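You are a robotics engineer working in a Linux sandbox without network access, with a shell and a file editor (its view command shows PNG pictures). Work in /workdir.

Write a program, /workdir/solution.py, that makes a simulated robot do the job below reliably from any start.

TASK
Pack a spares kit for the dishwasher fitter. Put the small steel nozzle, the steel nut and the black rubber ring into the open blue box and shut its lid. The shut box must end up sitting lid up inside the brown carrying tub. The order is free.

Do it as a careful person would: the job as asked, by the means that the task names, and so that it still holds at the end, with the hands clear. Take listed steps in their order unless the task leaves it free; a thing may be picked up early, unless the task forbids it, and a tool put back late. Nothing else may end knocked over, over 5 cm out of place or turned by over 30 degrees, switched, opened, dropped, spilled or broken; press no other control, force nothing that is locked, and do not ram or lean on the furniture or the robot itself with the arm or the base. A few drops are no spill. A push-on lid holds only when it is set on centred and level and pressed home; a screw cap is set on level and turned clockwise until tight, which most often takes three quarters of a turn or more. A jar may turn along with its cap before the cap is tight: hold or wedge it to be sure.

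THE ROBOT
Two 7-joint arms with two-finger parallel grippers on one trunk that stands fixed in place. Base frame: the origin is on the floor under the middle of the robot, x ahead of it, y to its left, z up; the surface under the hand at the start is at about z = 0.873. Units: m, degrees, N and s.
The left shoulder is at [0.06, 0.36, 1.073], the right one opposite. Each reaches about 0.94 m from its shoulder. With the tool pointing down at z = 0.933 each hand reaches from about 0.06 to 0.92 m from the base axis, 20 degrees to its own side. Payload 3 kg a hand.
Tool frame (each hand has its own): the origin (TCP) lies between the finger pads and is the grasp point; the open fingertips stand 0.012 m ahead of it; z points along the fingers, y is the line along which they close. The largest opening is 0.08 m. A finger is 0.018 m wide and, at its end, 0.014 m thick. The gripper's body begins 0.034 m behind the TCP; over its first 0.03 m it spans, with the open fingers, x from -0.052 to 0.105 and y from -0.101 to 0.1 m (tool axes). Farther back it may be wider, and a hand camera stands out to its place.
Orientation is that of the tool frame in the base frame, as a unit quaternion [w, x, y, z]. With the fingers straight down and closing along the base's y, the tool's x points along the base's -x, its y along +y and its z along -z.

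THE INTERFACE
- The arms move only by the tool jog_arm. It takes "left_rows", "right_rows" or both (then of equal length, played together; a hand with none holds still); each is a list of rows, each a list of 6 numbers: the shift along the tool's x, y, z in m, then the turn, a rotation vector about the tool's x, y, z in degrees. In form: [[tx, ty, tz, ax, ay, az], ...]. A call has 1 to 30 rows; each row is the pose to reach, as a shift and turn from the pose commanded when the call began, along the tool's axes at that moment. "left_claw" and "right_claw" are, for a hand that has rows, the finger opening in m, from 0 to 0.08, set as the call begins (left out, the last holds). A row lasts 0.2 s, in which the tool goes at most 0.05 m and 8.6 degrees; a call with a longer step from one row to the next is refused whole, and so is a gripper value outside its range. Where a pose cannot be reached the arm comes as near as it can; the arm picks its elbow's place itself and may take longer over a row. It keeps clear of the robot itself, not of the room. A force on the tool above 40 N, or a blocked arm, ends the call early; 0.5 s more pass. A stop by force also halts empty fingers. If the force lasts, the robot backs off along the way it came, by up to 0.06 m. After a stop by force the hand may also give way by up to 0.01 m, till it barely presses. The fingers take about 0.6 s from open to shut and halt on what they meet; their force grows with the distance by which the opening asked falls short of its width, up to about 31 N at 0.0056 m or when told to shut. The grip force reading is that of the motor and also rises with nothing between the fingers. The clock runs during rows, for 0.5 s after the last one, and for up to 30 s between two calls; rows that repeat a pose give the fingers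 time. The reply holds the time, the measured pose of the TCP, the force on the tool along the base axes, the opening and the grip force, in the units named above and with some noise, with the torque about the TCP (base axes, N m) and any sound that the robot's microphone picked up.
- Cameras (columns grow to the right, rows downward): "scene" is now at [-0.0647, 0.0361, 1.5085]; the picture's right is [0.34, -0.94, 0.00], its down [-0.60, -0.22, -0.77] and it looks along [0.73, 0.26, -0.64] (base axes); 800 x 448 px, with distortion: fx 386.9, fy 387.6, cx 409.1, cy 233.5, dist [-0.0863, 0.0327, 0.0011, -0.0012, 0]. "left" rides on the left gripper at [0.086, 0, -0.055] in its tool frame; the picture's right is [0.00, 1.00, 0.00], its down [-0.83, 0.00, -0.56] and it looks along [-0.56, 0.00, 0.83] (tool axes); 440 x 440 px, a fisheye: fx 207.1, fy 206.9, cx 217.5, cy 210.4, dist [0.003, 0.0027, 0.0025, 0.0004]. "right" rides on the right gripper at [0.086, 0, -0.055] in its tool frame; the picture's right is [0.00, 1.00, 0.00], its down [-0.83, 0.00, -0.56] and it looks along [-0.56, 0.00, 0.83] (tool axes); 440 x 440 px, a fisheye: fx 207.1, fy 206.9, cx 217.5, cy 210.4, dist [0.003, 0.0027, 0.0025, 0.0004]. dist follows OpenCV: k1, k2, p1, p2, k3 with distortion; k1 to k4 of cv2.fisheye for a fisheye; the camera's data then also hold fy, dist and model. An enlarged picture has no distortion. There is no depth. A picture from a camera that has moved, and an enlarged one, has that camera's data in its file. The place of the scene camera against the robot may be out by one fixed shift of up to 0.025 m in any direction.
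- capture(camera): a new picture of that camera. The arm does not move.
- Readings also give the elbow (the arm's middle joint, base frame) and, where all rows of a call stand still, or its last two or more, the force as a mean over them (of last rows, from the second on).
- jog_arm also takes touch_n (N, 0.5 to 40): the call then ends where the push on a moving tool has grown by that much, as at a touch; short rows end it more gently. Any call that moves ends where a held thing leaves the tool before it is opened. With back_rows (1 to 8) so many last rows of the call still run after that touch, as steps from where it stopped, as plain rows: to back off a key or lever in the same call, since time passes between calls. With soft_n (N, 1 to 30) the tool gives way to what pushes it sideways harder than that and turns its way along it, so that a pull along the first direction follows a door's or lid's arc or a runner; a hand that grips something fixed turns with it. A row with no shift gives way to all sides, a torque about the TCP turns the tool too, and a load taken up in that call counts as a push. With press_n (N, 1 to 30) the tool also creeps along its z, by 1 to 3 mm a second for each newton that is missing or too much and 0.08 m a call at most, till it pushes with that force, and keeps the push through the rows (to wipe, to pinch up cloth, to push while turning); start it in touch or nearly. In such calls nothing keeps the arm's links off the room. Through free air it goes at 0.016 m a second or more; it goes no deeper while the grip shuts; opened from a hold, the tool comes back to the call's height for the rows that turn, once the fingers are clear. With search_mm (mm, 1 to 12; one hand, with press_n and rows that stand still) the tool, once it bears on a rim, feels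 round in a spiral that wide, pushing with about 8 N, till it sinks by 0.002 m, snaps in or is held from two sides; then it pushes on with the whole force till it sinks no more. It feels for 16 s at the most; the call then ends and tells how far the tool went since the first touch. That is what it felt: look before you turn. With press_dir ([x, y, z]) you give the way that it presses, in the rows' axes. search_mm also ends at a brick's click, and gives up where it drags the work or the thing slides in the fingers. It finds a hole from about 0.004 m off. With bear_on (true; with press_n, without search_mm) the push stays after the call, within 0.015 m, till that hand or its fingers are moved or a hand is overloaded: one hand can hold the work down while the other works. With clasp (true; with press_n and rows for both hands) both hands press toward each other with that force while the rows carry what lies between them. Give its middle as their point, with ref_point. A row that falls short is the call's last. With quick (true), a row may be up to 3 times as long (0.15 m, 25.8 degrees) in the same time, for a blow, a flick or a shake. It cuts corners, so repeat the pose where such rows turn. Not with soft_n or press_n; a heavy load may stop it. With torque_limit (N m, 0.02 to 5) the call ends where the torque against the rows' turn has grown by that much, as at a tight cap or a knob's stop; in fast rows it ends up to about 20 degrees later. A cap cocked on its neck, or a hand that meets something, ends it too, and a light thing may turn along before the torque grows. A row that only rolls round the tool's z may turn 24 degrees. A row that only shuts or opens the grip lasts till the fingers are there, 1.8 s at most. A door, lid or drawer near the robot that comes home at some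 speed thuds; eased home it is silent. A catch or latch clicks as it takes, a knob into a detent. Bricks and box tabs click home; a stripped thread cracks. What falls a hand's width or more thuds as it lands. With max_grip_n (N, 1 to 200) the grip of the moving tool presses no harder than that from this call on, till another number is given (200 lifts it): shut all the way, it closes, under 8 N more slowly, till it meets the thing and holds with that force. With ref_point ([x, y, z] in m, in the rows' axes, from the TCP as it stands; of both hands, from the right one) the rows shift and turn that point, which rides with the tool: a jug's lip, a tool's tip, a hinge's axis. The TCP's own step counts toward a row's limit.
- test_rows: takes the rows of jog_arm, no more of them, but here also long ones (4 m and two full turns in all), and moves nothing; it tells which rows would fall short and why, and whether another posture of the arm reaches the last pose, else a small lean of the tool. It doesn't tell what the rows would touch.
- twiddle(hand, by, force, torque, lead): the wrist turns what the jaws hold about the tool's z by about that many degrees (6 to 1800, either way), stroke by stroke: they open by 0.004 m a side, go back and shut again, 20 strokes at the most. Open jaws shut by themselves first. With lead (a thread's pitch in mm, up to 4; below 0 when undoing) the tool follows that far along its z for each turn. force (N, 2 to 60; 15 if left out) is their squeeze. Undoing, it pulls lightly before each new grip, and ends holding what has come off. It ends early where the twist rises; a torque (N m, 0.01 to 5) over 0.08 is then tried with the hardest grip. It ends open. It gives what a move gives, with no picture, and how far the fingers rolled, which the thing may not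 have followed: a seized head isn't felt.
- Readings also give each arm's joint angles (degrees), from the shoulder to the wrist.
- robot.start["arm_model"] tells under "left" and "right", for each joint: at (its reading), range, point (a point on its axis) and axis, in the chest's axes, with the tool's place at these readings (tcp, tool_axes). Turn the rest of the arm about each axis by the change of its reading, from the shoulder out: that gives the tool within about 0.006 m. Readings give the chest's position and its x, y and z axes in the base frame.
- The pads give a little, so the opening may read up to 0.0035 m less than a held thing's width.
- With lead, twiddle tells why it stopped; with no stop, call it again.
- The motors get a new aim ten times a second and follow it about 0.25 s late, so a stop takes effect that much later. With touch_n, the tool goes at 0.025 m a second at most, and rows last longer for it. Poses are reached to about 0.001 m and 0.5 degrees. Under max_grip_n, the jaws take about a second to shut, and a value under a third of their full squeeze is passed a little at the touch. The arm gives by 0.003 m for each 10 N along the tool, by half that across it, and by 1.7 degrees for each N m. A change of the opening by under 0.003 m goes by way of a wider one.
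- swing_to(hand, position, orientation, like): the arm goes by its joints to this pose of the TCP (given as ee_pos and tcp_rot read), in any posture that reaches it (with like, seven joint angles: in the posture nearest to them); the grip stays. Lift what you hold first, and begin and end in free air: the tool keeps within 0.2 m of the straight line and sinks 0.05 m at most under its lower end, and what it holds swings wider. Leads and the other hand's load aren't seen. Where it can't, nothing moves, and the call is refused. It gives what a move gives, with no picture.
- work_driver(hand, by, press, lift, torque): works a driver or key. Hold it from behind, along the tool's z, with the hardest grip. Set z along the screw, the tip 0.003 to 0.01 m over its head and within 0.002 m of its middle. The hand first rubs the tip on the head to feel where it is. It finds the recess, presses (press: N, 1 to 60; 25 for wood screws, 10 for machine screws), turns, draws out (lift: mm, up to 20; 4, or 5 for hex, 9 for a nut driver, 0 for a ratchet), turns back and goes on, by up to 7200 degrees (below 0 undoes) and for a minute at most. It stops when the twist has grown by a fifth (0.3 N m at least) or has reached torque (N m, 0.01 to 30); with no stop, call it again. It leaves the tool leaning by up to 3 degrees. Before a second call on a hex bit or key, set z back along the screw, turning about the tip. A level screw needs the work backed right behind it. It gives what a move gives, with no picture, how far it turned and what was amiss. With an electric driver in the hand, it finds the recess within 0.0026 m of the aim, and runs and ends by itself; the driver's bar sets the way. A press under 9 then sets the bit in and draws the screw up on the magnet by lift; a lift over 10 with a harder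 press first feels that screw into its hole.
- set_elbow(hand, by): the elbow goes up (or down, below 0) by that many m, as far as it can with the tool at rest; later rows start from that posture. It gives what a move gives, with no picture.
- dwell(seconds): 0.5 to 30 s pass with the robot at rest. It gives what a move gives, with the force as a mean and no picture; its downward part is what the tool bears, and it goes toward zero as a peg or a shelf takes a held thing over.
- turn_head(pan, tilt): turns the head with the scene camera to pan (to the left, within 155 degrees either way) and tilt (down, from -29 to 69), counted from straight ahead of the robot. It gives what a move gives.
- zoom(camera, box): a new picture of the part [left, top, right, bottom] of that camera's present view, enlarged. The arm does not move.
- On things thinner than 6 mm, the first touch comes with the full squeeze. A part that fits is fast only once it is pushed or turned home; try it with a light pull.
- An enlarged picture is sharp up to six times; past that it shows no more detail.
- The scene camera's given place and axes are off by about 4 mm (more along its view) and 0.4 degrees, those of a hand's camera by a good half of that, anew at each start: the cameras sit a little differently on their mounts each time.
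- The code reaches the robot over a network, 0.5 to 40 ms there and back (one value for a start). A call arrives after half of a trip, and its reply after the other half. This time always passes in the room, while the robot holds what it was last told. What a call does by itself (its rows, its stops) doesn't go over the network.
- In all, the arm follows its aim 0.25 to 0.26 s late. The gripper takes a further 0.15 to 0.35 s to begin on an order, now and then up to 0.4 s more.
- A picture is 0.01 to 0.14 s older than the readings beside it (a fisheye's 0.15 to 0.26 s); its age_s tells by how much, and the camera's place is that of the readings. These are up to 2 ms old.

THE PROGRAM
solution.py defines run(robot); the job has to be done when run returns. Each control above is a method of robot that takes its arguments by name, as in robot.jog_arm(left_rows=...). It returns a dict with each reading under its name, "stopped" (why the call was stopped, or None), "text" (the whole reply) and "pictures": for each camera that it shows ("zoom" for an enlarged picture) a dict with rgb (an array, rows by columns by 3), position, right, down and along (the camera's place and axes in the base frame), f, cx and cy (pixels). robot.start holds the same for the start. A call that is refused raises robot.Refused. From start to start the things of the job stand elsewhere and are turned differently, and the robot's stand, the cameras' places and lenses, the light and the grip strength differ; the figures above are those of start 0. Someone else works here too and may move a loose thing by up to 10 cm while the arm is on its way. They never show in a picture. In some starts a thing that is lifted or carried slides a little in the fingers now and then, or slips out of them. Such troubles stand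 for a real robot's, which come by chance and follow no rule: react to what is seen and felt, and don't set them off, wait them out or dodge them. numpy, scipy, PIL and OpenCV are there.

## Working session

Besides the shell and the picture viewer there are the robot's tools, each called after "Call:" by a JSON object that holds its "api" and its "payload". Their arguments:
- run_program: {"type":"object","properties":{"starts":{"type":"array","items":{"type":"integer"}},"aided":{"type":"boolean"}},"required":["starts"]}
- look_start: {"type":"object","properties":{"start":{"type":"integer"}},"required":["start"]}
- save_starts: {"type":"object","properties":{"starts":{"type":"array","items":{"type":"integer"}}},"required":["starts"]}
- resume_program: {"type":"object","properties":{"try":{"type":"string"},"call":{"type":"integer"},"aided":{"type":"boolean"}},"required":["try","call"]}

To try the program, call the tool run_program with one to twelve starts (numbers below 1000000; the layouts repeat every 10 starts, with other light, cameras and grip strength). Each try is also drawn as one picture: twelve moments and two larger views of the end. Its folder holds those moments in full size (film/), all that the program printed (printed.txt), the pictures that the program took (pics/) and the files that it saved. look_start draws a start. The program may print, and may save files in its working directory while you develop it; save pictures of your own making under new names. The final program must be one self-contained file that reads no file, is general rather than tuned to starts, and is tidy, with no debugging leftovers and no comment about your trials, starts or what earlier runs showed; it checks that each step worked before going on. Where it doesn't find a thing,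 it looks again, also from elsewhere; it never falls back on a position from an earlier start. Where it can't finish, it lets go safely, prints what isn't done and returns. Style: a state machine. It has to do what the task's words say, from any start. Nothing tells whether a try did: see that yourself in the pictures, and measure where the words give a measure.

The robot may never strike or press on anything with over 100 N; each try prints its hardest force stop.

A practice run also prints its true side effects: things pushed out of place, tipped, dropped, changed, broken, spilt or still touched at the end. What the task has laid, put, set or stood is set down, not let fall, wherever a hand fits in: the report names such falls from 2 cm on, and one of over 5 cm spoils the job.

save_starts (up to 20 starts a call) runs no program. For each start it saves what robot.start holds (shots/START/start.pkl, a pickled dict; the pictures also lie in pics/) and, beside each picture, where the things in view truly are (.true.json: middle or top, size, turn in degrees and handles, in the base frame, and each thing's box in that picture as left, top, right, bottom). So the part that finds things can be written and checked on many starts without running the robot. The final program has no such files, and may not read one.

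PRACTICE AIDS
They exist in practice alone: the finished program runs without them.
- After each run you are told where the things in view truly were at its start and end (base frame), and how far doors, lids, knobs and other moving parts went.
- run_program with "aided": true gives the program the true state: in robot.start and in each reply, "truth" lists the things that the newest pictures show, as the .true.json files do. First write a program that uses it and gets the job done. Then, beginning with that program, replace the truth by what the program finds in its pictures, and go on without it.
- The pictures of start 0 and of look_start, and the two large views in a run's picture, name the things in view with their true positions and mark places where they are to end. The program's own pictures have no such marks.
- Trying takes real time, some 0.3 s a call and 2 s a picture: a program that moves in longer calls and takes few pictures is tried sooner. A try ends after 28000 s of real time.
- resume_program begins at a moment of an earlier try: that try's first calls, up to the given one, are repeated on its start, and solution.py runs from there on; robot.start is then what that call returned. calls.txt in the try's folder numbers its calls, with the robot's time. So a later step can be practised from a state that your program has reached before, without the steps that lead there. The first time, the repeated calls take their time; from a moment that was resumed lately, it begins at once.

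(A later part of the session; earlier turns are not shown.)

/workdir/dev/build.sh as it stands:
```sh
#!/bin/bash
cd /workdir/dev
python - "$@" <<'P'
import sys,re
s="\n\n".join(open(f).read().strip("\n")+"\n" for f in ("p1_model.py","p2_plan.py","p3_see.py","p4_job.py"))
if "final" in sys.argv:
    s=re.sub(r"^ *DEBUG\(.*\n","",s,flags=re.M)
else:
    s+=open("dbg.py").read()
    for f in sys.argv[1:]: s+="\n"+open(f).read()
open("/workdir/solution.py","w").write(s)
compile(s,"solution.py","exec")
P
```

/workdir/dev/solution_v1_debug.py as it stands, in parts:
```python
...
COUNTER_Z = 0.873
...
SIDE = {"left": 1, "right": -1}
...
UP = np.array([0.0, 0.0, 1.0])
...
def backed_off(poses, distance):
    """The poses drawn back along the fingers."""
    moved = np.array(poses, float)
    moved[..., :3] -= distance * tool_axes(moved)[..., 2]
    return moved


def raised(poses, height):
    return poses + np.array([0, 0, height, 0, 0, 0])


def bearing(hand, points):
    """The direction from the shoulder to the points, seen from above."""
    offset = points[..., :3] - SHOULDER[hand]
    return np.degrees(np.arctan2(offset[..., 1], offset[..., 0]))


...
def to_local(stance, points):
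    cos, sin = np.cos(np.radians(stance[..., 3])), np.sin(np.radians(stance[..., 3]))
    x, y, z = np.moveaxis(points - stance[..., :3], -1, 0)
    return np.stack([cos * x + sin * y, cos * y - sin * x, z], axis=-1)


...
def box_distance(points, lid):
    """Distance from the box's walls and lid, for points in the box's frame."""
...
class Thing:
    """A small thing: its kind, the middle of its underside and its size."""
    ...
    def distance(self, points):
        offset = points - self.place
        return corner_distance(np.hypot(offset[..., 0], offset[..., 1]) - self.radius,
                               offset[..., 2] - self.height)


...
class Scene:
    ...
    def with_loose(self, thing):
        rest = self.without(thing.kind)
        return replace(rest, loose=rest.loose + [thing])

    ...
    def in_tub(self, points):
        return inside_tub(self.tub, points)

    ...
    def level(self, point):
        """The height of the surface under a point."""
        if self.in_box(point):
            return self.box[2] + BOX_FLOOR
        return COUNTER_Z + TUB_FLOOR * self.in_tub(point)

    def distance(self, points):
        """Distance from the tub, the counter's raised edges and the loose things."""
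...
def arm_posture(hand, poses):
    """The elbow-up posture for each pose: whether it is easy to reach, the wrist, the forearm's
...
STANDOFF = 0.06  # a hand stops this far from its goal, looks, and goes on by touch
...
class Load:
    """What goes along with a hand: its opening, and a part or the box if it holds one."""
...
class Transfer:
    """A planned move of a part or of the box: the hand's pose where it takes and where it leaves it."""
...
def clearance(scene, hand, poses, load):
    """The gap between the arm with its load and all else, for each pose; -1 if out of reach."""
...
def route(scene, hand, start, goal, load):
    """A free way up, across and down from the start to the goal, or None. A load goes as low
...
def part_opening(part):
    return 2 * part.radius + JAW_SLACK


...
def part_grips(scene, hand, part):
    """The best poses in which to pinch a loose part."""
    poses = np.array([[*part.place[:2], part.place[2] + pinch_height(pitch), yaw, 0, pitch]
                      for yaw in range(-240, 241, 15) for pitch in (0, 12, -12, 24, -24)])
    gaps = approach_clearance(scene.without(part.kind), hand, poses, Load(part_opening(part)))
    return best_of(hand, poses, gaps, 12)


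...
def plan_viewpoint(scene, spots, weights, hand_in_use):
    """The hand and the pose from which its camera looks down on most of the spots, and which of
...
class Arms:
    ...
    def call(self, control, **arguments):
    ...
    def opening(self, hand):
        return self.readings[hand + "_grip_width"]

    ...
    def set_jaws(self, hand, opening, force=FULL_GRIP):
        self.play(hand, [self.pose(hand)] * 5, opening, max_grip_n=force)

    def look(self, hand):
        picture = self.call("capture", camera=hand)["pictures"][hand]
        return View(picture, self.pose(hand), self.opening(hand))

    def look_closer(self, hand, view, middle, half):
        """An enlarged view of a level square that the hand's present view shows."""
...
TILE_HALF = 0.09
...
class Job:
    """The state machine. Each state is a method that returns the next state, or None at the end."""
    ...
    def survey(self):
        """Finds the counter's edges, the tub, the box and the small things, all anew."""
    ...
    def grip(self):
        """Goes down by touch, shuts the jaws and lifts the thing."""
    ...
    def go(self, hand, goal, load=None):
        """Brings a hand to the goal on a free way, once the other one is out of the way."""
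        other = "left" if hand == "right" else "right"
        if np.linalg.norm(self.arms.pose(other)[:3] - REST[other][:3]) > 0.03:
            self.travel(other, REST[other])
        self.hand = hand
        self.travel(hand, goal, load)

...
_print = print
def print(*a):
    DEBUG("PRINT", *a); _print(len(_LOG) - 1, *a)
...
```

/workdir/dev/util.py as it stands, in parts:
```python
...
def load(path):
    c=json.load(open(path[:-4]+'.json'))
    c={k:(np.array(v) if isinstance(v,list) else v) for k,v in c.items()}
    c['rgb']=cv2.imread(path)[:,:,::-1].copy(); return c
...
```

```bash
cd /workdir; cat dev/p4_job.py
```

```text
# ---------------------------------------------------------------------------------------------
# Moving the arms
# ---------------------------------------------------------------------------------------------

ROWS_PER_CALL = 30
FULL_GRIP, GENTLE_GRIP = 200, 1  # N; a harder squeeze folds the rubber ring


class Setback(Exception):
    """A step of the job didn't work."""


class Arms:
    """The two arms and their cameras, driven by poses in the base frame."""

    def __init__(self, robot):
        self.robot = robot
        self.readings = dict(robot.start)
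        self.clicked = False

    def call(self, control, **arguments):
        try:
            reply = getattr(self.robot, control)(**arguments)
        except self.robot.Refused as refusal:
            raise Setback(f"{control} was refused: {refusal}") from refusal
        self.readings.update(reply)
        self.clicked |= "click" in str(reply.get("heard"))
        return reply

    def pose(self, hand):
        axes = Rotation.from_quat(np.roll(self.readings[hand + "_tcp_rot"], -1)).as_matrix()
        pose = np.r_[self.readings[hand + "_ee_pos"],
                     Rotation.from_matrix(axes @ FINGERS_DOWN).as_euler("ZXY", degrees=True)]
        wound = bearing(hand, pose) + SIDE[hand] * self.readings[hand + "_joint angles"][-1]
        pose[3] = wound + wrap(pose[3] - wound)
        return pose

    def opening(self, hand):
        return self.readings[hand + "_grip_width"]

    def play(self, hand, steps, opening=None, **options):
        """Moves through the poses, one a row. Tells whether a touch that was asked for ended it."""
        if opening is not None:
            options[hand + "_claw"] = float(opening)
        for first in range(0, len(steps), ROWS_PER_CALL):
            poses, now = np.array(steps[first:first + ROWS_PER_CALL]), self.pose(hand)
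            axes = tool_axes(now)
            turns = Rotation.from_matrix(axes.T @ tool_axes(poses)).as_rotvec(degrees=True)
            rows = np.hstack([(poses[:, :3] - now[:3]) @ axes, turns]).tolist()
            stopped = self.call("jog_arm", **{hand + "_rows": rows}, **options)["stopped"]
            if stopped and "as much as was asked" in stopped:
                return True
            if stopped:
                raise Setback(stopped)
        return False

    def follow(self, hand, way, opening=None):
        """Moves along the way, more slowly where it is low, and with a pause at each corner."""
        way = [self.pose(hand), *way]
        steps = []
        for a, b in zip(way, way[1:]):
            if not np.allclose(a, b, atol=1e-4):
                steps += [*in_steps([a, b], 0.04 if min(a[2], b[2]) >= FREE_Z else 0.025, 7.0), b]
        self.play(hand, steps + [way[-1]], opening)
        if np.linalg.norm(self.pose(hand)[:3] - way[-1][:3]) > 0.015:
            raise Setback(f"the {hand} hand fell short of its goal")

    def feel(self, hand, goal, step=0.005, force=4.0):
        """Moves slowly toward the goal. Tells whether it touched something on the way."""
        return self.play(hand, in_steps([self.pose(hand), goal], step, 3.0), touch_n=force)

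    def ease_off(self, hand):
        """Lifts the fingertips off what they bear on, so that the jaws can move freely."""
        self.play(hand, [raised(self.pose(hand), 0.001)])

    def set_jaws(self, hand, opening, force=FULL_GRIP):
        self.play(hand, [self.pose(hand)] * 5, opening, max_grip_n=force)

    def look(self, hand):
        picture = self.call("capture", camera=hand)["pictures"][hand]
        return View(picture, self.pose(hand), self.opening(hand))

    def look_closer(self, hand, view, middle, half):
        """An enlarged view of a level square that the hand's present view shows."""
        reach = half + PATCH_MARGIN
        pixels = view.pixels(middle + np.array(list(product((-reach, 0, reach), (-reach, 0, reach), [0]))))
        size = min(np.ptp(pixels, axis=0).max(), min(view.shape) - 1)
        corner = np.clip((pixels.min(axis=0) + pixels.max(axis=0) - size) / 2, 0, min(view.shape) - size)
        box = [int(edge) for edge in (*corner, *(corner + size))]
        picture = self.call("zoom", camera=hand, box=box)["pictures"]["zoom"]
        return View(picture, self.pose(hand), self.opening(hand), view.white)


# ---------------------------------------------------------------------------------------------
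# The job
# ---------------------------------------------------------------------------------------------

MOST_SETBACKS, MOST_STEPS, MOST_VIEWPOINTS = 12, 200, 12
TILE_HALF = 0.09
OVERVIEWS = [[("left", 0.56, 0.36), ("left", 0.6, 0.08), ("right", 0.48, -0.16), ("right", 0.6, -0.42)],
             [("right", 0.68, -0.2), ("right", 0.46, -0.52), ("left", 0.46, 0.15), ("left", 0.68, 0.3)]]
SCORE_FROM_AFAR, SCORE_FROM_NEAR = 0.45, 0.36


class Job:
    """The state machine. Each state is a method that returns the next state, or None at the end."""

    def __init__(self, robot):
        self.arms = Arms(robot)
        self.scene = None
        self.hand = "left"  # the one in use; the other waits aside
        self.move = None
        self.holding = False
        self.set_down = set()  # the parts that were set down in the box, as against fallen into it
        self.latched = False
        self.setbacks = 0

    def run(self):
        state = self.survey
        for _ in range(MOST_STEPS):
            try:
                DEBUG("STATE", state.__name__)
                state = state()
            except Setback as setback:
                print(f"{state.__name__}: {setback}")
                self.setbacks += 1
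                state = self.recover if self.setbacks <= MOST_SETBACKS else None
            if state is None:
                break
        self.stand_clear()
        self.report()

    # The states

    def survey(self):
        """Finds the counter's edges, the tub, the box and the small things, all anew."""
        views = []
        for viewpoints in OVERVIEWS:
            for hand, x, y in viewpoints:
                self.go(hand, np.array([x, y, 1.24, 0, 0, 0]))
                views.append(self.arms.look(hand))
            tub = find_tub(views)
            box = None if tub is None else find_box(views, tub)
            if box:
                earlier = self.scene.loose if self.scene else []
                self.scene = Scene(find_lip(views), tub, *box)
                if self.scene.lid:
                    self.search([self.scene.box[:3]] + [thing.place for thing in earlier])
                return self.choose
        print("The tub and the box, standing on its base, were not both found.")
        return None

    def choose(self):
        """Decides what is to be done next."""
        scene = self.scene
        if not scene.lid:
            return self.press_lid if scene.in_tub(scene.box) and not self.latched else None
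        for part in scene.parts:
            if scene.in_box(part.place):
                self.move = plan_packing(scene, part)
                if self.move:
                    return self.reach
                self.set_down.add(part.kind)
                self.scene = scene.with_packed(part)
                return self.choose
        if not scene.parts and scene.in_tub(scene.box):
            return None if scene.lacks(PARTS) else self.push_lid
        self.move = plan_next_move(scene)
        if not self.move:
            raise Setback("no free way was found for the next move")
        return self.reach

    def reach(self):
        """Brings the open hand over the thing and makes sure of where it is."""
        move, part = self.move, self.move.load.part
        DEBUG("move", move.hand, part.kind if part else "box", move.take, move.leave)
        empty = Load(part_opening(part) if part else WALL_OPENING)
        self.go(move.hand, backed_off(move.take, STANDOFF), empty)
        view = self.arms.look(move.hand)
        if part:
            seen = self.find_again(view, part)
            self.scene = self.scene.with_loose(seen)
            take = move.take + np.r_[seen.place - part.place, 0, 0, 0]
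            self.move = replace(move, take=take, load=replace(move.load, part=seen))
            rest = self.scene.without(part.kind)
        else:
            self.check_box(view)
            take = pose_at(self.scene.box, move.load.box_grip)
            take[3] = move.take[3] + wrap(take[3] - move.take[3])
            self.move, rest = replace(move, take=take), self.scene
        DEBUG("shift", take - move.take, clearance(rest, move.hand, take[None], empty))
        if clearance(rest, move.hand, take[None], empty)[0] < -0.004:
            return self.choose
        return self.grip

    def grip(self):
        """Goes down by touch, shuts the jaws and lifts the thing."""
        hand, take, part = self.move.hand, self.move.take, self.move.load.part
        self.arms.follow(hand, [backed_off(take, STANDOFF), backed_off(take, 0.045)])
        if self.arms.feel(hand, backed_off(take, 0.004)):
            raise Setback("the fingers met something on their way down")
        if not part:
            self.arms.feel(hand, take, 0.001)
        elif self.arms.feel(hand, raised(take, -0.005), 0.0007, 2.5) and part.kind != "ring":
            self.arms.ease_off(hand)
        self.holding = True
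        self.check_hold(squeeze=True)
        if part:
            self.scene = self.scene.without(part.kind)
        self.arms.follow(hand, [backed_off(take, STANDOFF)])
        self.check_hold()
        return self.carry

    def carry(self):
        """Takes the thing to just over its new place; for a part, makes sure of the box there."""
        move = self.move
        self.go(move.hand, backed_off(move.leave, STANDOFF), move.load)
        if move.load.part:
            before = self.scene.box
            self.check_box(self.arms.look(move.hand))
            shift = to_world(self.scene.box, to_local(before, move.leave[:3])) - move.leave[:3]
            self.move = replace(move, leave=move.leave + np.r_[shift, 0, 0, 0])
        self.check_hold()
        return self.put_down

    def put_down(self):
        """Lowers the thing until it stands, and lets go."""
        hand, leave, load = self.move.hand, self.move.leave, self.move.load
        self.arms.follow(hand, [backed_off(leave, STANDOFF)])
        if not self.lower(leave):
            raise Setback("nothing was felt where the thing was to stand")
        if self.arms.pose(hand)[2] > leave[2] + 0.016:
            raise Setback("the thing met something above its place")
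        if load.part:
            self.set_down.add(load.part.kind)
            self.scene = self.scene.with_packed(replace(load.part, place=leave[:3]))
        else:
            self.scene = replace(self.scene, box=stance_under(leave, load.box_grip))
        self.release()
        return self.inspect

    def inspect(self):
        """Looks at the box from above: where it stands, how its lid is and what lies in it."""
        scene = self.scene
        floor = to_world(scene.box, list(product(np.linspace(-0.07, 0.07, 5), (-0.035, 0, 0.035), [0.015])))
        viewpoint = plan_viewpoint(replace(scene, lid=LID_OPEN), floor, 1.0, self.hand)
        if not viewpoint:
            raise Setback("the box can't be looked into")
        self.go(*viewpoint[:2])
        view = self.arms.look(self.hand)
        self.check_box(view, (LID_OPEN, 0.0), 0.04)
        if self.scene.lid and self.set_down:
            middle = self.scene.box[:3] + BOX_FLOOR * UP
            closer = self.arms.look_closer(self.hand, view, middle, TILE_HALF)
            sightings = sight_things(closer, self.scene, middle, TILE_HALF, SCORE_FROM_AFAR)
            DEBUG("in box", *[x for s, t in sightings for x in (t.kind, s)])
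            inside = [thing for thing in likeliest(sightings) if self.scene.in_box(thing.place)]
            self.scene = self.with_things(replace(self.scene, packed=[]), inside)
            if self.scene.lacks(self.set_down):
                raise Setback("a part that was set down is not to be seen in the box")
        if self.scene.lid and self.scene.lacks(PARTS) and not self.move.load.part:
            return self.survey
        return self.choose

    def push_lid(self):
        """Pushes the lid over from behind."""
        plan = plan_lid_push(self.scene)
        if not plan:
            raise Setback("no free way to the back of the lid was found")
        hand, way = plan
        self.go(hand, backed_off(way[0], STANDOFF), Load(0))
        if self.arms.feel(hand, way[0]):
            raise Setback("the fingers met something on their way behind the lid")
        self.arms.clicked = False
        self.arms.play(hand, in_steps([self.arms.pose(hand), *way[1:]], 0.01, 3))
        self.arms.follow(hand, [backed_off(way[-1], STANDOFF)])
        self.inspect()
        if self.scene.lid:
            raise Setback("the lid is still open")
        return self.choose

    def press_lid(self):
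        """Presses the lid home over its catch; harder if no click was heard or it stands high."""
        plan = plan_lid_press(self.scene)
        if not plan:
            raise Setback("no free way to the lid was found")
        hand, pose = plan
        self.go(hand, backed_off(pose, STANDOFF), Load(0))
        for force in (8, 16, 24):
            self.arms.feel(hand, backed_off(pose, 0.008))
            touched = self.arms.feel(hand, raised(pose, -0.012), 0.001, force)
            down = touched and abs(self.arms.pose(hand)[2] - pose[2] + 0.0015) < 0.003
            DEBUG("press", force, touched, self.arms.pose(hand)[2] - pose[2], self.arms.clicked)
            self.arms.follow(hand, [backed_off(pose, 0.02)])
            if down and self.arms.clicked:
                break
        self.arms.follow(hand, [backed_off(pose, STANDOFF)])
        if not down:
            raise Setback("the lid is not all the way down")
        self.inspect()
        self.latched = not self.scene.lid
        return self.choose

    def recover(self):
        """After a setback: sets down what the hand still holds, draws back and starts over."""
        self.put_back()
        self.withdraw()
        return self.survey

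    # Looking

    def search(self, likely):
        """Looks over the counter, the box and the tub until all the small things are found or
        nothing is left to see. It begins round the likely places."""
        bare = self.scene
        spots = np.array(list(product(bare.lip_x + np.arange(0.02, LIP_TO_RAIL, 0.02),
                                      np.arange(-0.74, 0.7, 0.02), [COUNTER_Z + 0.015])))
        weights = sum(1 / (0.06 + np.sum((spots - place) ** 2, axis=1)) for place in likely)
        weights[bare.in_tub(spots)] /= 1 if bare.in_tub(bare.box) else 5
        sightings = []
        for _ in range(MOST_VIEWPOINTS):
            viewpoint = plan_viewpoint(bare, spots, weights, self.hand)
            if not viewpoint:
                return
            hand, pose, shown = viewpoint
            self.go(hand, pose)
            view = self.arms.look(hand)
            seen = np.zeros(len(spots), bool)
            for middle, inside in plan_tiles(spots[shown], weights[shown], TILE_HALF):
                middle[2] = COUNTER_Z
                closer = self.arms.look_closer(hand, view, middle, TILE_HALF)
                new = sight_things(closer, bare, middle, TILE_HALF, SCORE_FROM_AFAR)
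                DEBUG("tile", middle, closer.focal[0], *[x for s, t in new for x in (t.kind, s, t.place[:2])])
                sightings += new
                self.scene = self.with_things(bare, likeliest(sightings))
                if not self.scene.lacks(SIZES):
                    return
                seen[np.flatnonzero(shown)[inside]] = True
            spots, weights = spots[~seen], weights[~seen]

    def with_things(self, scene, things):
        """The scene with these things in it. Only what was set down in the box counts as packed."""
        for thing in things:
            packed = thing.kind in self.set_down and scene.in_box(thing.place)
            scene = scene.with_packed(thing) if packed else scene.with_loose(thing)
        return scene

    def find_again(self, view, part):
        """The part as it is seen from just above it."""
        closer = self.arms.look_closer(self.hand, view, part.place, 0.02)
        sightings = sight_things(closer, self.scene, part.place, 0.02, SCORE_FROM_NEAR)
        DEBUG("near", *[x for s, t in sightings for x in (t.kind, s, t.place[:2])])
        for thing in likeliest(sightings):
            if thing.kind == part.kind:
                return thing
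        raise Setback(f"the {part.kind} is no longer where it was seen")

    def check_box(self, view, lids=None, leeway=0.015):
        """Makes sure that the box is about where it should be, and notes just where."""
        scene = self.scene
        found = find_box([view], scene.tub, scene.box, lids or [scene.lid])
        ends = np.array([[BOX_RIM[0], 0, 0], [-BOX_RIM[0], 0, 0]])
        if not found or np.linalg.norm(to_world(found[0], ends) - to_world(scene.box, ends), axis=1).max() > leeway:
            raise Setback("the box is not where it should be")
        self.scene = replace(scene, box=found[0], lid=found[1])

    # Handling

    def go(self, hand, goal, load=None):
        """Brings a hand to the goal on a free way, once the other one is out of the way."""
        other = "left" if hand == "right" else "right"
        if np.linalg.norm(self.arms.pose(other)[:3] - REST[other][:3]) > 0.03:
            self.travel(other, REST[other])
        self.hand = hand
        self.travel(hand, goal, load)

    def travel(self, hand, goal, load=None):
        start = self.arms.pose(hand)
        opening = None if self.holding or not load else load.opening
        load = load or Load(self.arms.opening(hand))
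        if min(start[2], goal[2]) >= FREE_Z:
            way = [goal]
        else:
            way = route(self.scene, hand, start, goal, load)
        if way is None:
            legs = [[b] if min(a[2], b[2]) >= FREE_Z else route(self.scene, hand, a, b, load)
                    for a, b in ((start, REST[hand]), (REST[hand], goal))]
            if self.holding or not all(legs):
                raise Setback(f"no free way was found for the {hand} hand")
            way = legs[0] + legs[1]
        self.arms.follow(hand, way, opening)

    def check_hold(self, squeeze=False):
        """Makes sure that something of the right width is between the fingers."""
        part = self.move.load.part
        if squeeze:
            self.arms.set_jaws(self.hand, 0, GENTLE_GRIP if part and part.kind == "ring" else FULL_GRIP)
        if self.arms.opening(self.hand) < (0.006 if part else 0.0015):
            self.holding = False
            raise Setback("the jaws are empty")

    def lower(self, pose):
        """Lowers the held thing by touch to about the pose. Tells whether it came to bear."""
        return (self.arms.feel(self.hand, backed_off(pose, 0.008), 0.004)
                or self.arms.feel(self.hand, backed_off(pose, -0.008), 0.001))

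    def release(self):
        """Opens the jaws and draws the hand back."""
        load = self.move.load
        opening = max(load.opening, self.arms.opening(self.hand)) + 0.006 if load.part else load.opening
        self.arms.ease_off(self.hand)
        self.arms.set_jaws(self.hand, opening)
        if self.arms.opening(self.hand) < opening - 0.004:
            self.arms.set_jaws(self.hand, opening)
        self.holding = False
        self.arms.follow(self.hand, [backed_off(self.arms.pose(self.hand), STANDOFF)])

    def put_back(self):
        """Sets a held thing down where it was taken, or failing that right under the hand."""
        if not self.holding:
            return
        self.check_hold(squeeze=True)
        place = self.move.take
        try:
            self.arms.feel(self.hand, backed_off(self.arms.pose(self.hand), STANDOFF / 2))
            self.travel(self.hand, backed_off(place, STANDOFF), self.move.load)
        except Setback:
            self.check_hold(squeeze=True)
            place = raised(self.arms.pose(self.hand), place[2] - self.arms.pose(self.hand)[2])
        self.lower(place)
        self.release()

    def withdraw(self):
        """Takes the empty hand up and aside, by touch if the model shows no free way."""
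        hand, pose = self.hand, self.arms.pose(self.hand)
        if pose[2] < FREE_Z:
            self.arms.feel(hand, backed_off(pose, STANDOFF))
            try:
                self.travel(hand, REST[hand])
            except Setback:
                pose = self.arms.pose(hand)
                self.arms.feel(hand, raised(pose, FREE_Z + 0.01 - pose[2]), force=10)
        self.arms.set_jaws(hand, WALL_OPENING)

    def stand_clear(self):
        for step in (self.put_back, self.withdraw, lambda: self.go(self.hand, REST[self.hand])):
            try:
                step()
            except Setback as setback:
                print(f"standing clear: {setback}")

    def report(self):
        scene = self.scene
        undone = [f"the {kind} is not in the box" for kind in PARTS if kind not in self.set_down]
        if scene is None or not scene.in_tub(scene.box):
            undone.append("the box is not in the tub")
        if not self.latched:
            undone.append("the lid is not pressed shut")
        print("Not done: " + "; ".join(undone) + "." if undone else "The kit is packed, shut and in the tub.")


def run(robot):
    Job(robot).run()
```

```bash
cd /workdir; cat dev/p3_see.py
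```

```text
# ---------------------------------------------------------------------------------------------
# Seeing
# ---------------------------------------------------------------------------------------------

FIELD_OF_VIEW = np.radians(57)  # from a hand camera's axis
BODY_EDGE = np.radians(66)  # from the fingers' direction; beyond it the gripper's body is in the way
WORST_MISFIT = 0.17
GRAIN, PATCH_MARGIN = 0.0008, 0.035

# The circles that an upright thing shows: radius, height, and a weight that is above zero where
# the circle is darker inside than outside.
CIRCLES = {
    "ring": [(0.0135, 0.002, -1), (0.024, 0.002, 1)],
    "nut": [(0.015, 0.007, -2), (0.008, 0.015, -1), (0.019, 0.006, 0.5)],
    "nozzle": [(0.002, 0.024, 1), (0.007, 0.0225, -1), (0.0105, 0.0055, -1), (0.014, 0.005, 0.5)],
    "foot": [(0.022, 0.004, 1), (0.016, 0.018, 1), (0.0085, 0.019, -1), (0.0045, 0.042, -0.5)]}


def ramp(values, low, high):
    return np.clip((values - low) / (high - low), 0, 1)


class View:
    """A picture of a hand camera, with the colours taken against the gripper's white body."""

    def __init__(self, picture, pose, opening, white=None):
        self.picture, self.eye = picture, np.array(picture["position"])
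        self.axes = np.array([picture["right"], picture["down"], picture["along"]]).T
        self.lens = picture["dist"] if picture.get("model") == "fisheye" else None
        self.focal = np.array([picture["f"], picture.get("fy", picture["f"])])
        self.centre = np.array([picture["cx"], picture["cy"]]) - 0.5
        rgb = picture["rgb"].astype(np.float32)
        self.shape = rgb.shape[:2]
        rays = self.rays(np.moveaxis(np.indices(self.shape)[::-1], 0, -1))
        x, _, z = np.moveaxis(rays @ tool_axes(pose), -1, 0)
        lean, off_axis = np.arctan2(-x, z), np.arccos(np.clip(rays @ self.axes[:, 2], -1, 1))
        if white is None:
            white = np.median(rgb[(lean > BODY_EDGE + 0.2) & (off_axis < FIELD_OF_VIEW)], axis=0)
        self.white = white
        self.usable = (off_axis < FIELD_OF_VIEW) & (lean < BODY_EDGE)
        for side in (1, -1):
            finger = np.array(list(product((-0.011, 0.011), (-0.002, 0.017), (0.013, -0.01)))
                              + list(product((-0.013, 0.013), (0.004, 0.03), (-0.02, -0.036))))
            finger = (finger + [0, opening / 2, 0]) * [1, side, 1]
            self.usable &= self.silhouette([pose[:3] + finger @ tool_axes(pose).T]) == 0
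        self.grey = (rgb / white).mean(axis=2).astype(np.float32)
        red, green, blue = np.moveaxis(np.log(cv2.GaussianBlur(rgb, (0, 0), 0.8) / white + 0.02), -1, 0)
        self.blue = (ramp(blue - red, 0.15, 0.45) * self.usable).astype(np.float32)
        self.brown = (ramp(red - green, 0.13, 0.21) * self.usable).astype(np.float32)

    def bent(self, angle):
        """How the fisheye stretches an angle from its axis."""
        return 1 + sum(k * np.minimum(angle, 1.2) ** (2 * n + 2) for n, k in enumerate(self.lens))

    def pixels(self, points):
        local = (points - self.eye) @ self.axes
        flat, depth = local[..., :2], local[..., 2:]
        if self.lens is None:
            return self.centre + self.focal * flat / np.maximum(depth, 1e-3)
        angle = np.arctan2(np.linalg.norm(flat, axis=-1, keepdims=True), depth)
        return self.centre + self.focal * unit(flat) * angle * self.bent(angle)

    def rays(self, pixels):
        flat = (pixels - self.centre) / self.focal
        radius = np.linalg.norm(flat, axis=-1, keepdims=True)
        angle = np.arctan(radius) if self.lens is None else radius / self.bent(radius)
        return np.concatenate([unit(flat) * np.sin(angle), np.cos(angle)], axis=-1) @ self.axes.T

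    def place(self, pixels, z):
        """Where the pixels' rays meet the level z."""
        rays = self.rays(pixels)
        return self.eye + rays * (z - self.eye[2]) / np.minimum(rays[..., 2:], -1e-3)

    def silhouette(self, solids, onto=None):
        """A mask of the pixels that convex solids cover, each given by points of its hull."""
        mask = np.zeros(self.shape, np.uint8) if onto is None else onto
        for points in solids:
            rays = unit(points - self.eye)
            middle = unit(rays.mean(axis=0))
            across = unit(np.cross(middle, self.axes[:, 0]))
            flat = rays @ np.array([across, np.cross(middle, across)]).T / (1 + rays @ middle)[:, None]
            flat /= np.maximum(1 - dot(flat, flat), 0.01)
            hull = points[cv2.convexHull(flat.astype(np.float32), returnPoints=False)[:, 0]]
            edge = np.linspace(hull, np.roll(hull, -1, axis=0), 6, endpoint=False, axis=1)
            corners = np.clip(self.pixels(edge.reshape(-1, 3)), -2000, 2000)
            cv2.fillPoly(mask, [np.round(16 * corners).astype(np.int32)], 1, shift=4)
        return mask


def misfit(evidence, solids, mirrored):
    """The pixels that the solids get wrong, as a share of those that they should cover. The
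    steel counter mirrors what stands on it, so the colour may also show in the mirror image."""
    mirror = [points * [1, 1, -1] + 2 * COUNTER_Z * UP for points in solids] if mirrored else []
    wrong = total = 0.0
    for view, coloured, plain, amount in evidence:
        mask = view.silhouette(solids)
        wrong += cv2.mean(plain, mask)[0] * cv2.countNonZero(mask)
        view.silhouette(mirror, onto=mask)
        wrong += amount - cv2.mean(coloured, mask)[0] * cv2.countNonZero(mask)
        total += amount
    return wrong / (total + 1)


def descend(cost, guess, steps, tries):
    """The least cost near the guess, and where it is."""
    guess, steps = np.array(guess, float), np.array(steps, float)
    found = optimize.minimize(lambda x: cost(guess + x * steps), 0 * guess, method="Nelder-Mead",
                              options={"initial_simplex": np.eye(len(guess) + 1, len(guess), -1),
                                       "maxfev": tries, "xatol": 0.01, "fatol": 1e-4})
    return found.fun, guess + found.x * steps


def fit_stance(evidence, shape, guesses, mirrored):
    """The least misfit of a shape near any of the guessed stances, and its stance there."""
    def stance(free):
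        return np.insert(free, 2, guesses[0][2])

    def cost(free):
        return misfit(evidence, [to_world(stance(free), solid) for solid in shape], mirrored)

    rough = [descend(cost, np.delete(guess, 2), [0.04, 0.04, 15], 50) for guess in guesses]
    least, best = descend(cost, min(rough, key=lambda fit: fit[0])[1], [0.008, 0.008, 3], 100)
    return least, stance(best)


def middle_of(views, colours, z):
    """Roughly where the coloured thing is, or None if the pictures hardly show the colour."""
    places = np.vstack([view.place(np.argwhere(colour > 0.9)[:, ::-1], z)
                        for view, colour in zip(views, colours)])
    return np.median(places, axis=0) if len(places) > 500 else None


def find_tub(views, guess=None):
    """The tub's stance, near the guess or anywhere; None if the pictures don't show it."""
    middle = middle_of(views, [view.brown for view in views], COUNTER_Z + TUB_HEIGHT / 2)
    if middle is None:
        return None
    evidence = [(view, view.brown, (view.usable - view.brown) * (1 - view.blue), view.brown.sum())
                for view in views]
    foot = outline(TUB_RIM, TUB_FLANGE + TUB_TAPER * TUB_HEIGHT, 0, 0.03)
    shape = [np.vstack([foot, outline(TUB_RIM, 0, TUB_HEIGHT, 0.02)])]
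    anywhere = [[*middle[:2], COUNTER_Z, yaw] for yaw in range(0, 180, 45)]
    cost, stance = fit_stance(evidence, shape, anywhere if guess is None else [guess], True)
    DEBUG("tub", cost, stance)
    return stance if cost < WORST_MISFIT else None


def find_box(views, tub, guess=None, lids=(LID_OPEN, 0.0)):
    """The box's stance, near the guess or anywhere, and which of these angles its lid has;
    None if the pictures don't show it."""
    middle = middle_of(views, [view.blue for view in views], COUNTER_Z + BOX_HEIGHT)
    if middle is None:
        return None
    in_tub = inside_tub(tub, middle if guess is None else guess)
    mouth = [to_world(tub, outline(TUB_RIM, TUB_FLANGE, TUB_HEIGHT, 0.02))]
    evidence = []
    for view in views:
        hidden = view.brown * (1 - view.silhouette(mouth)) if in_tub else view.brown
        evidence.append((view, view.blue, (view.usable - view.blue) * (1 - hidden), view.blue.sum()))
    anywhere = [[*middle[:2], COUNTER_Z + TUB_FLOOR * in_tub, yaw] for yaw in range(0, 360, 45)]
    guesses = anywhere if guess is None else [guess]
    fits = [(*fit_stance(evidence, box_points(lid, 0.012), guesses, not in_tub), lid) for lid in lids]
    DEBUG("box", *[x for f in fits for x in f])
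    cost, stance, lid = min(fits, key=lambda fit: fit[0])
    return (stance, lid) if cost < WORST_MISFIT else None


def find_lip(views):
    """The x of the inner edge of the counter's front lip. It is found together with the lip's
    bright front edge and the dark line of the rail at the back."""
    xs = np.arange(0.2, 1.1, 0.002)
    slopes = []
    for view in views:
        grid = np.meshgrid(xs, view.eye[1] + np.arange(-0.15, 0.15, 0.004),
                           [COUNTER_Z + LIP_HEIGHT], indexing="ij")
        pixels = view.pixels(np.concatenate(grid, axis=-1)).astype(np.float32)
        grey = cv2.remap(view.grey, pixels, None, cv2.INTER_LINEAR)
        bare = cv2.remap(view.usable - view.blue - view.brown, pixels, None, cv2.INTER_LINEAR) > 0.5
        slopes.append(np.ma.array(np.gradient(np.log(grey + 0.03), axis=0), mask=~bare))
    slope = np.clip(np.ma.median(np.ma.hstack(slopes), axis=1).filled(0), -0.2, 0.2)
    edges = {-LIP_WIDTH: 1, 0: -1, LIP_TO_RAIL - 0.008: -1, LIP_TO_RAIL + 0.008: 1}
    return xs[np.argmax(sum(sign * np.interp(xs + at, xs, slope) for at, sign in edges.items()))]


class Patch:
    """A level square round a point, as a view shows it, redrawn as if seen from straight above."""

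    def __init__(self, view, middle, half):
        steps = np.arange(-half - PATCH_MARGIN, half + PATCH_MARGIN, GRAIN)
        offsets = np.concatenate(np.meshgrid(steps, steps, [0.0], indexing="ij"), axis=-1)
        self.points = middle + offsets
        self.eye = (view.eye - self.points[0, 0]) / GRAIN
        self.pixels = view.pixels(self.points).astype(np.float32)
        self.usable = ((np.abs(offsets).max(axis=2) < half + 0.01)
                       & (self.redrawn(view.usable.astype(np.float32)) > 0.5))
        self.grey = self.redrawn(cv2.GaussianBlur(view.grey, (0, 0), 0.9), cv2.BORDER_REPLICATE)
        slopes = np.array(np.gradient(cv2.GaussianBlur(np.log(self.grey + 0.03), (0, 0), 0.7)))
        self.edges = slopes / (np.hypot(*slopes) + 0.024)

    def redrawn(self, image, border=cv2.BORDER_CONSTANT):
        return cv2.remap(image, self.pixels, None, cv2.INTER_LINEAR, borderMode=border)

    def swell(self, height):
        """How much larger a thing at this height looks than one on the level."""
        return self.eye[2] / (self.eye[2] - height / GRAIN)

    def at_height(self, image, height):
        """The image redrawn so that what is at this height lies over its own place."""
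        swell = self.swell(height)
        warp = np.column_stack([swell * np.eye(2), (1 - swell) * self.eye[1::-1]])
        return cv2.warpAffine(image, warp, image.shape, flags=cv2.INTER_LINEAR | cv2.WARP_INVERSE_MAP)

    def circle(self, radius, height):
        """For each place, how well the edges follow a circle over it: 1 if it is darker inside all
        round, -1 if it is brighter."""
        radius = radius * self.swell(height) / GRAIN
        offsets = np.indices((2 * int(radius) + 7,) * 2) - int(radius) - 3
        distance = np.hypot(*offsets) + 1e-9
        band = np.exp(-0.65 * (distance - radius) ** 2)
        return self.at_height(sum(cv2.filter2D(edges, -1, band / band.sum() * offset / distance)
                                  for edges, offset in zip(self.edges, offsets)), height)

    def peaks(self, scores, least):
        """The scores and places of the best spots."""
        found = (scores == ndimage.maximum_filter(scores, 25)) & (scores > least) & self.usable
        return zip(scores[found], self.points[found])


def sight_things(view, scene, middle, half, least):
    """All that looks like one of the small things in a square, as pairs of score and thing."""
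    patch = Patch(view, middle, half)
    sightings = []
    for kind, circles in CIRCLES.items():
        scores = sum(weight * patch.circle(radius, height) for radius, height, weight in circles)
        for score, place in patch.peaks(scores / np.abs(circles)[:, 2].sum(), least):
            if scene.lip_x < place[0] < scene.lip_x + LIP_TO_RAIL:
                place = view.place(view.pixels(place), scene.level(place))
                sightings.append((score, Thing(kind, place, *SIZES[kind])))
    return sightings


def likeliest(sightings):
    """The best sighting of each kind, where no better one takes up its place."""
    things = []
    for score, thing in sorted(sightings, key=lambda sighting: -sighting[0]):
        if all(thing.kind != other.kind and np.linalg.norm(thing.place - other.place)
               > 0.7 * (thing.radius + other.radius) for other in things):
            things.append(thing)
    return things
```

```bash
cd /workdir; cat dev/dbg.py; echo ------; cat dev/x_common.py; echo ------; cat dev/x1.py; echo -----; cat dev/summ.py; echo ----; cat dev/logpics.py; echo ----; cat dev/t_see0.py; ls runs
```

```text
import pickle, time
_OUT = open("trace.txt", "w")
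def _fmt(x):
    if isinstance(x, np.ndarray): return "[" + " ".join(f"{v:.3f}" if abs(v) < 2 else f"{v:.1f}" for v in x.ravel()) + "]"
    if isinstance(x, (float, np.floating)): return f"{x:.3f}"
    return str(x)
def DEBUG(*a):
    _OUT.write(" ".join(_fmt(x) for x in a) + "\n"); _OUT.flush()
_LOG = []
_call = Arms.call
def _logged(self, control, **k):
    r = _call(self, control, **k)
    _LOG.append((control, k, r))
    if control == "jog_arm":
        h = "left" if "left_rows" in k else "right"
        ex = {a: str(b)[:120] for a, b in r.items() if a not in self.robot.start and "mean" not in a and "allow" not in a and "stop" not in a}
        DEBUG("  ", len(_LOG) - 1, r["t"], h[0], self.pose(h), "F", r[h + "_contact_force"], "w", r[h + "_grip_width"], r[h + "_finger_force"], (r["stopped"] or "")[:100], ex or "")
    else: DEBUG("  ", len(_LOG) - 1, control, k.get("box", ""))
    return r
Arms.call = _logged
_print = print
def print(*a):
    DEBUG("PRINT", *a); _print(len(_LOG) - 1, *a)
_run = run
def run(robot):
    _LOG.append(("start", {}, robot.start)); t = time.process_time()
    try: _run(robot)
    finally:
        pickle.dump(_LOG, open("log.pkl", "wb"))
        _print("cpu", round(time.process_time() - t), "pics", sum(l[0] in ("zoom", "capture") for l in _LOG))
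------

def true_scene_from(job):
    T = {t['name']: t for l in _LOG for t in l[2].get('truth', [])}
    st = lambda n: np.array([*T[n]['centre'][:2], T[n]['foot_top_z'][0], T[n]['yaw']])
    return T, st
def truth(names=('lunch box', 'lunch box lid')):
    T = {t['name']: t for l in _LOG for t in l[2].get('truth', [])}
    return [(T[n]['centre'], T[n].get('yaw'), T[n].get('tilt'), T[n].get('now')) for n in names if n in T]
------
def _run(robot):
    j = Job(robot); a = j.arms; h = 'right'
    box = np.array([0.571, -0.197, 0.873, 69.0])
    j.scene = Scene(0.39, np.array([0.547, 0.247, 0.873, -87.0]), box, 0.0)
    RIB = np.array([0, -0.0725, 0.05]); CORNER = np.array([-0.006, 0, 0.008])
    def at(theta, pitch):
        p = np.r_[swung(RIB, theta), 90, 0, pitch]
        p[:3] -= tool_axes(p) @ CORNER
        return p
    def show(tag):
        r = a.call('dwell', seconds=0.5); v = a.look(h)
        if tag in (0, 45, 90): a.look_closer(h, v, a.pose(h)[:3], 0.015)
        _print(tag, 'F', r[h + '_mean force'], 'w', a.opening(h), r[h+'_finger_force'], r.get('heard'), truth())
    g = at(0, 0)
    j.go(h, pose_at(box, g + [0, -0.02, 0.06, 0, 0, 0]), Load(0.08))
    a.follow(h, [pose_at(box, g + [0, -0.02, 0, 0, 0, 0])])
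    a.feel(h, pose_at(box, g + [0, 0.006, 0, 0, 0, 0]), 0.002)
    box = stance_under(a.pose(h), g)
    a.set_jaws(h, 0, 10); show(0)
    last = 0
    for th in (15, 30, 45, 60, 75, 90, 102):
        try: a.play(h, [pose_at(box, at(t, -t * 0.0)) for t in np.linspace(last, th, 6)[1:]])
        except Setback as e: _print(e)
        last = th; show(th)
    a.set_jaws(h, 0.08); a.follow(h, [raised(a.pose(h), 0.06)]); show('end')
-----
import sys,re,glob,numpy as np
for d in sorted(sum((glob.glob(f'/workdir/runs/{a}*') for a in sys.argv[1:]),[])):
    out=[]; L=open(d+'/trace.txt').read().split('\n'); st=''
    for l in L:
        if l.startswith('STATE'): st=l[6:]
        if l.startswith('move'):
            w=l.split(); nums=[np.array(x.split(),float) for x in re.findall(r'\[([^\]]*)\]',l)]; lv=nums[1]
            out.append(f'| {w[1][0]}.{w[2]}'+(f'^{nums[0][5]:.0f}' if nums[0][5] else ''))
        if l.startswith('shift'):
            n=np.array(re.findall(r'\[([^\]]*)\]',l)[0].split(),float); s=np.hypot(*n[:2])*1000
            if s>5: out.append(f's{s:.0f}')
        if st=='put_down' and 'as much as' in l:
            z=float(re.findall(r'\[([^\]]*)\]',l)[0].split()[2]); e=(z-lv[2])*1000
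            if abs(e)>2.5: out.append(f'z{e:+.0f}')
        if l.startswith('PRINT') and 'kit is packed' not in l: out.append('!'+l[6:].replace('stopped in row','row').replace('; the commanded pose is now the measured one','')[:60])
        if l.startswith('STATE open_lid'): out.append('| OPEN')
    print(d.split('/')[-1],' '.join(out))
----
import pickle, sys, numpy as np, cv2
L=pickle.load(open(f'runs/{sys.argv[1]}/log.pkl','rb')); cols=int(sys.argv[2]); W=int(sys.argv[3])
idx=[int(x) for x in sys.argv[4:]] or range(1,len(L))
ims=[]
for i in idx:
    for nm,c in L[i][2].get('pictures',{}).items():
        im=cv2.resize(c['rgb'],(W,W),interpolation=cv2.INTER_AREA).copy(); cv2.putText(im,str(i),(4,16),0,0.55,(255,0,0),2); ims.append(im)
while len(ims)%cols: ims.append(0*ims[0])
cv2.imwrite('pics/log.png', cv2.cvtColor(np.vstack([np.hstack(ims[i:i+cols]) for i in range(0,len(ims),cols)]),cv2.COLOR_RGB2BGR))
----
import sys,time
exec(open('/workdir/dev/p1_model.py').read()); exec(open('/workdir/dev/p2_plan.py').read()); exec(open('/workdir/dev/p3_see.py').read())
from data import *
cv2.setNumThreads(1)
LAST=[]
def DEBUG(*a): LAST.append(a)
def pose_of(st,hand):
    w,x,y,z=st[hand+'_tcp_rot']
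    return np.r_[st[hand+'_ee_pos'],Rotation.from_matrix(Rotation.from_quat([x,y,z,w]).as_matrix()@FINGERS_DOWN).as_euler('ZXY',degrees=True)]
def view_of(x,white=None): return View(x[3],pose_of(x[4],x[2]),x[4][x[2]+'_grip_width'],white)
def stance_of(T,n): return np.array([*T[n]['centre'][:2],T[n]['foot_top_z'][0],T[n]['yaw']])
def err(a,b,per=360): return f"{(a[0]-b[0])*1000:3.0f} {(a[1]-b[1])*1000:3.0f} {(a[3]-b[3]+per/2)%per-per/2:4.1f}"
002_start1
003_start2
004_start2
005_start2
006_start9
007_start9
008_start9
009_start9
010_start0
010_start1
010_start2
011_start1
012_start1
013_start1
014_start1
015_start1
016_start1
017_start20
017_start21
017_start22
017_start23
017_start24
017_start25
017_start26
017_start27
017_start28
017_start29
018_start30
018_start31
019_start32
019_start33
019_start34
019_start35
019_start36
019_start37
019_start38
019_start39
020_start34
021_start34
022_start34
```

```bash
cd /workdir; cat dev/data.py; python - <<'P'
import pickle
L=pickle.load(open('runs/017_start20/log.pkl','rb'))
for t in L[0][2]['truth']: print(t)
P
grep -n "PRINT\|STATE" runs/017_start20/trace.txt | head -40; nproc
```

```text
import pickle, numpy as np, cv2
def shots(run):
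    """(index, call name, hand, picture, state, truth so far, truth in this picture)"""
    L=pickle.load(open(f'/workdir/runs/{run}/log.pkl','rb')); st={}; T={}; out=[]
    for i,(n,k,r) in enumerate(L):
        st.update(r)
        for t in r.get('truth',[]): T[t['name']]=t
        if i and n in ('capture','zoom') and k['camera']!='scene':
            out.append((i,n,k['camera'],next(iter(r['pictures'].values())),dict(st),dict(T),{t['name'] for t in r.get('truth',[])}))
    return out
def mont(ims,cols,name,W=None):
    if W: ims=[cv2.resize(i,(W,int(W*i.shape[0]/i.shape[1])),interpolation=cv2.INTER_AREA) for i in ims]
    ims=[np.dstack([i]*3) if i.ndim==2 else i for i in ims]
    while len(ims)%cols: ims.append(0*ims[0])
    cv2.imwrite('/workdir/pics/'+name, np.ascontiguousarray(np.vstack([np.hstack(ims[i:i+cols]) for i in range(0,len(ims),cols)])[:,:,::-1]))
{'name': 'rinse nozzle', 'centre': [0.512, 0.023, 0.885], 'size': [0.022, 0.022, 0.024], 'yaw': 102.0, 'tilt': 0, 'foot_top_z': [0.873, 0.897]}
{'name': 'lunch box', 'centre': [0.647, -0.067, 0.894], 'size': [0.21, 0.138, 0.043], 'yaw': 114.0, 'tilt': 0, 'foot_top_z': [0.873, 0.916]}
{'name': 'wash arm nut', 'centre': [0.416, -0.21, 0.881], 'size': [0.03, 0.03, 0.017], 'yaw': -173.0, 'tilt': 0, 'foot_top_z': [0.873, 0.89]}
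{'name': 'drain seal', 'centre': [0.445, -0.27, 0.876], 'size': [0.052, 0.045, 0.01], 'yaw': 76.0, 'tilt': 0, 'foot_top_z': [0.872, 0.881]}
{'name': 'clearing tub', 'centre': [0.65, 0.35, 0.938], 'size': [0.5, 0.34, 0.13], 'yaw': -86.0, 'tilt': 0, 'foot_top_z': [0.873, 1.003]}
{'name': 'lunch box lid', 'centre': [0.545, -0.112, 0.983], 'handles': [[0.543, -0.113, 1.054]], 'moves': 'turns', 'axis': [0.4, -0.92, 0.0], 'pivot': [0.582, -0.096, 0.917], 'now': 105.0, 'shut_open': [0.0, 105.0]}
2
```

```bash
cd /workdir; python dev/summ.py 017 018 019; grep -n -B12 -A6 "PRINT" runs/019_start34/trace.txt | head -80
```

```text
017_start20 
017_start21 
017_start22 
017_start23 
017_start24 
017_start25 
017_start26 
017_start27 
017_start28 
017_start29 
018_start30 | l.box | l.ring s6 | l.nut s6 | l.box | l.nozzle s7
018_start31 | r.box | r.ring | r.nut | r.nozzle | l.box
019_start32 | r.ring | r.nut | l.nozzle | l.box
019_start33 | r.box | r.ring | r.nut | r.nozzle | l.box
019_start34 | r.box s6 !carry: row 13 (right hand): the held thing left the tool !recover: the jaws are empty !Not done: the ring is not in the box; the nut is not in the 
019_start35 | r.box^-12 | r.ring | r.nut | r.nozzle | l.box
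019_start36 | r.ring^-12 | r.box | r.nut | r.nozzle
019_start37 | r.ring | r.nut | r.nozzle | l.box^-12
019_start38 | r.box | r.ring | r.nut | r.nozzle s6 | r.box
019_start39 | r.ring !grip: row 5 (right hand): the held thing left the tool | r.ring | r.nozzle^-24 | r.nut | l.box s5
47-   29 50.600 r [0.648 -0.237 0.964 88.4 8.4 -0.043] F [-0.8, 0.6, 0.0] w 0.030 0.000  
48-   30 capture 
49-box 0.029 [0.570 -0.227 0.873 89.8] 105.000
50-shift [-0.001 0.006 0.000 1.310 0.000 0.000] [0.010]
51-STATE grip
52-   31 52.500 r [0.642 -0.227 0.948 89.8 8.4 -0.145] F [0.3, -0.2, 0.4] w 0.030 0.100  
53-   32 54.800 r [0.636 -0.228 0.905 90.0 8.5 0.245] F [0.2, -0.6, 0.5] w 0.030 0.000  
54-   33 55.900 r [0.636 -0.227 0.904 90.0 8.4 0.245] F [0.1, -0.2, -0.5] w 0.030 0.100  
55-   34 57.900 r [0.636 -0.227 0.904 89.9 8.1 0.169] F [-0.3, 0.6, 0.6] w 0.003 28.600  
56-   35 59.400 r [0.646 -0.229 0.963 89.5 9.0 -0.207] F [0.0, 0.3, -1.6] w 0.003 28.700  
57-STATE carry
58-   36 62.400 r [0.618 -0.121 1.064 66.5 8.8 0.099] F [0.5, 1.0, 0.0] w 0.000 21.000 stopped in row 13 (right hand): the held thing left the tool; the commanded pose is now the measured {'heard': 'thud, click'}
59:PRINT carry: stopped in row 13 (right hand): the held thing left the tool; the commanded pose is now the measured one
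60-STATE recover
61-   37 63.900 r [0.618 -0.123 1.064 66.5 8.8 0.099] F [0.6, 0.2, 0.0] w 0.000 20.500  
62:PRINT recover: the jaws are empty
63-STATE recover
64-   38 67.000 r [0.626 -0.127 1.122 66.5 8.8 0.099] F [0.4, 1.7, -0.7] w 0.000 21.300  
65-   39 70.100 r [0.369 -0.460 1.249 -0.229 -0.000 0.229] F [0.0, 0.4, 0.3] w 0.000 20.800  
66-   40 72.200 r [0.369 -0.460 1.249 -0.229 -0.000 0.229] F [0.2, 1.5, 0.3] w 0.030 0.000  
67-STATE survey
68-   41 74.300 l [0.560 0.360 1.241 0.000 0.000 0.000] F [0.5, 0.9, 0.7] w 0.080 0.100  
--
70-   43 76.900 l [0.599 0.082 1.238 -0.000 0.000 0.000] F [-0.1, -0.3, 0.1] w 0.080 0.100  
71-   44 capture 
72-   45 80.300 l [0.370 0.456 1.251 -0.000 0.000 0.000] F [-0.5, -0.4, -0.8] w 0.080 0.000  
73-   46 82.800 r [0.479 -0.159 1.241 0.229 0.344 -0.001] F [0.1, 0.2, -0.4] w 0.030 0.000  
74-   47 capture 
75-   48 85.300 r [0.600 -0.423 1.241 -0.229 -0.115 -0.000] F [0.0, 0.0, 1.0] w 0.030 0.000  
76-   49 capture 
77-tub 0.037 [0.544 0.245 0.873 92.5]
78-box 0.247 [0.587 -0.198 0.873 62.5] 105.000 0.046 [0.571 -0.194 0.873 68.8] 0.000
79-STATE choose
80-   50 96.600 r [0.600 -0.423 1.241 -0.229 -0.115 -0.000] F [-0.5, -0.2, -0.5] w 0.030 0.000  
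81-   51 98.700 r [0.371 -0.458 1.253 0.344 -0.115 -0.114] F [0.2, 0.3, -0.1] w 0.030 0.100  
82:PRINT Not done: the ring is not in the box; the nut is not in the box; the nozzle is not in the box; the box is not in the tub; the lid is not pressed shut.
```

```bash
cd /workdir/dev; cat > x2.py <<'P'
NAMES = {'nut': 'wash arm nut', 'nozzle': 'rinse nozzle', 'ring': 'drain seal'}
def _run(robot):
    j = Job(robot); a = j.arms
    j.survey()
    rng = np.random.default_rng(int(robot.start['left_ee_pos'][0] * 1e4))
    def T(): return {t['name']: t for l in _LOG for t in l[2].get('truth', [])}
    for kind, pitch in (('nut', 0), ('nozzle', 0), ('nut', 40), ('nozzle', 40), ('nut', 20), ('nozzle', 20)):
      try:
        t = T()[NAMES[kind]]
        part = Thing(kind, np.array([*t['centre'][:2], j.scene.level(np.array(t['centre']))]), 0.017, 0.028)
        j.scene = j.scene.with_loose(part)
        grips = sorted([(c, h, p) for h in SIDE for c, p in part_grips(j.scene, h, part)], key=lambda g: g[0])
        if not grips: _print(kind, 'no grip'); continue
        _, hand, take = grips[0]
        j.move = Transfer(hand, take, take, Load(2 * part.radius, part), 0)
        j.go(hand, backed_off(take, STANDOFF), Load(part_opening(part)))
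        j.grip(); w = a.opening(hand)
        for _ in range(300):
            goal = np.array([j.scene.lip_x + rng.uniform(0.08, 0.36), rng.uniform(-0.5, 0.1), COUNTER_Z + rng.uniform(0.07, 0.13), 0, 0, pitch])
            goal[3] = bearing(hand, goal) + rng.uniform(-40, 40)
            low = raised(goal, COUNTER_Z + 0.02 - goal[2])
            if clearance(j.scene, hand, goal[None], j.move.load)[0] > 0.01 and j.scene.distance(low[:3] + 0.02 * UP) > 0.06 and box_distance(to_local(j.scene.box, low[:3]), 105) > 0.06 and not j.scene.in_tub(goal) and route(j.scene, hand, a.pose(hand), goal, j.move.load): break
        j.go(hand, goal, j.move.load)
        try: a.set_jaws(hand, 0.06)
        except Setback: pass
        j.holding = False
        a.call('dwell', seconds=2)
        spot = np.array([[*goal[:2], COUNTER_Z + 0.015]])
        h, pose, _ = plan_viewpoint(j.scene, spot, 1.0, hand)
        for k in range(2):
            for _ in range(50):
                p = pose + np.r_[rng.uniform(-0.09, 0.09, 2), 0, 0, 0, 0]
                if arm_posture(h, p[None])[0][0]: break
            j.go(h, p); v = a.look(h)
            t = T()[NAMES[kind]]; c = np.array([*t['centre'][:2], COUNTER_Z])
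            a.look_closer(h, v, c + np.r_[rng.uniform(-0.04, 0.04, 2), 0], TILE_HALF)
        _print(kind, 'w', w, 'pitch', pitch, 'h', round(goal[2] - COUNTER_Z, 2), 'off', (c - goal[:3])[:2].round(3), 'tilt', t['tilt'], t['foot_top_z'])
        part = Thing(kind, c, 0.017, 0.028); j.scene = j.scene.with_loose(part)
        grips = sorted([(cc, h, p) for h in SIDE for cc, p in part_grips(j.scene, h, part)], key=lambda g: g[0])
        if grips:
            j.go(grips[0][1], backed_off(grips[0][2], STANDOFF), Load(part_opening(part)))
            a.look_closer(j.hand, a.look(j.hand), c, 0.02)
      except Setback as e: _print(kind, e); j.holding = False
P
./build.sh x_common.py x2.py
```

```text
(no output)
```

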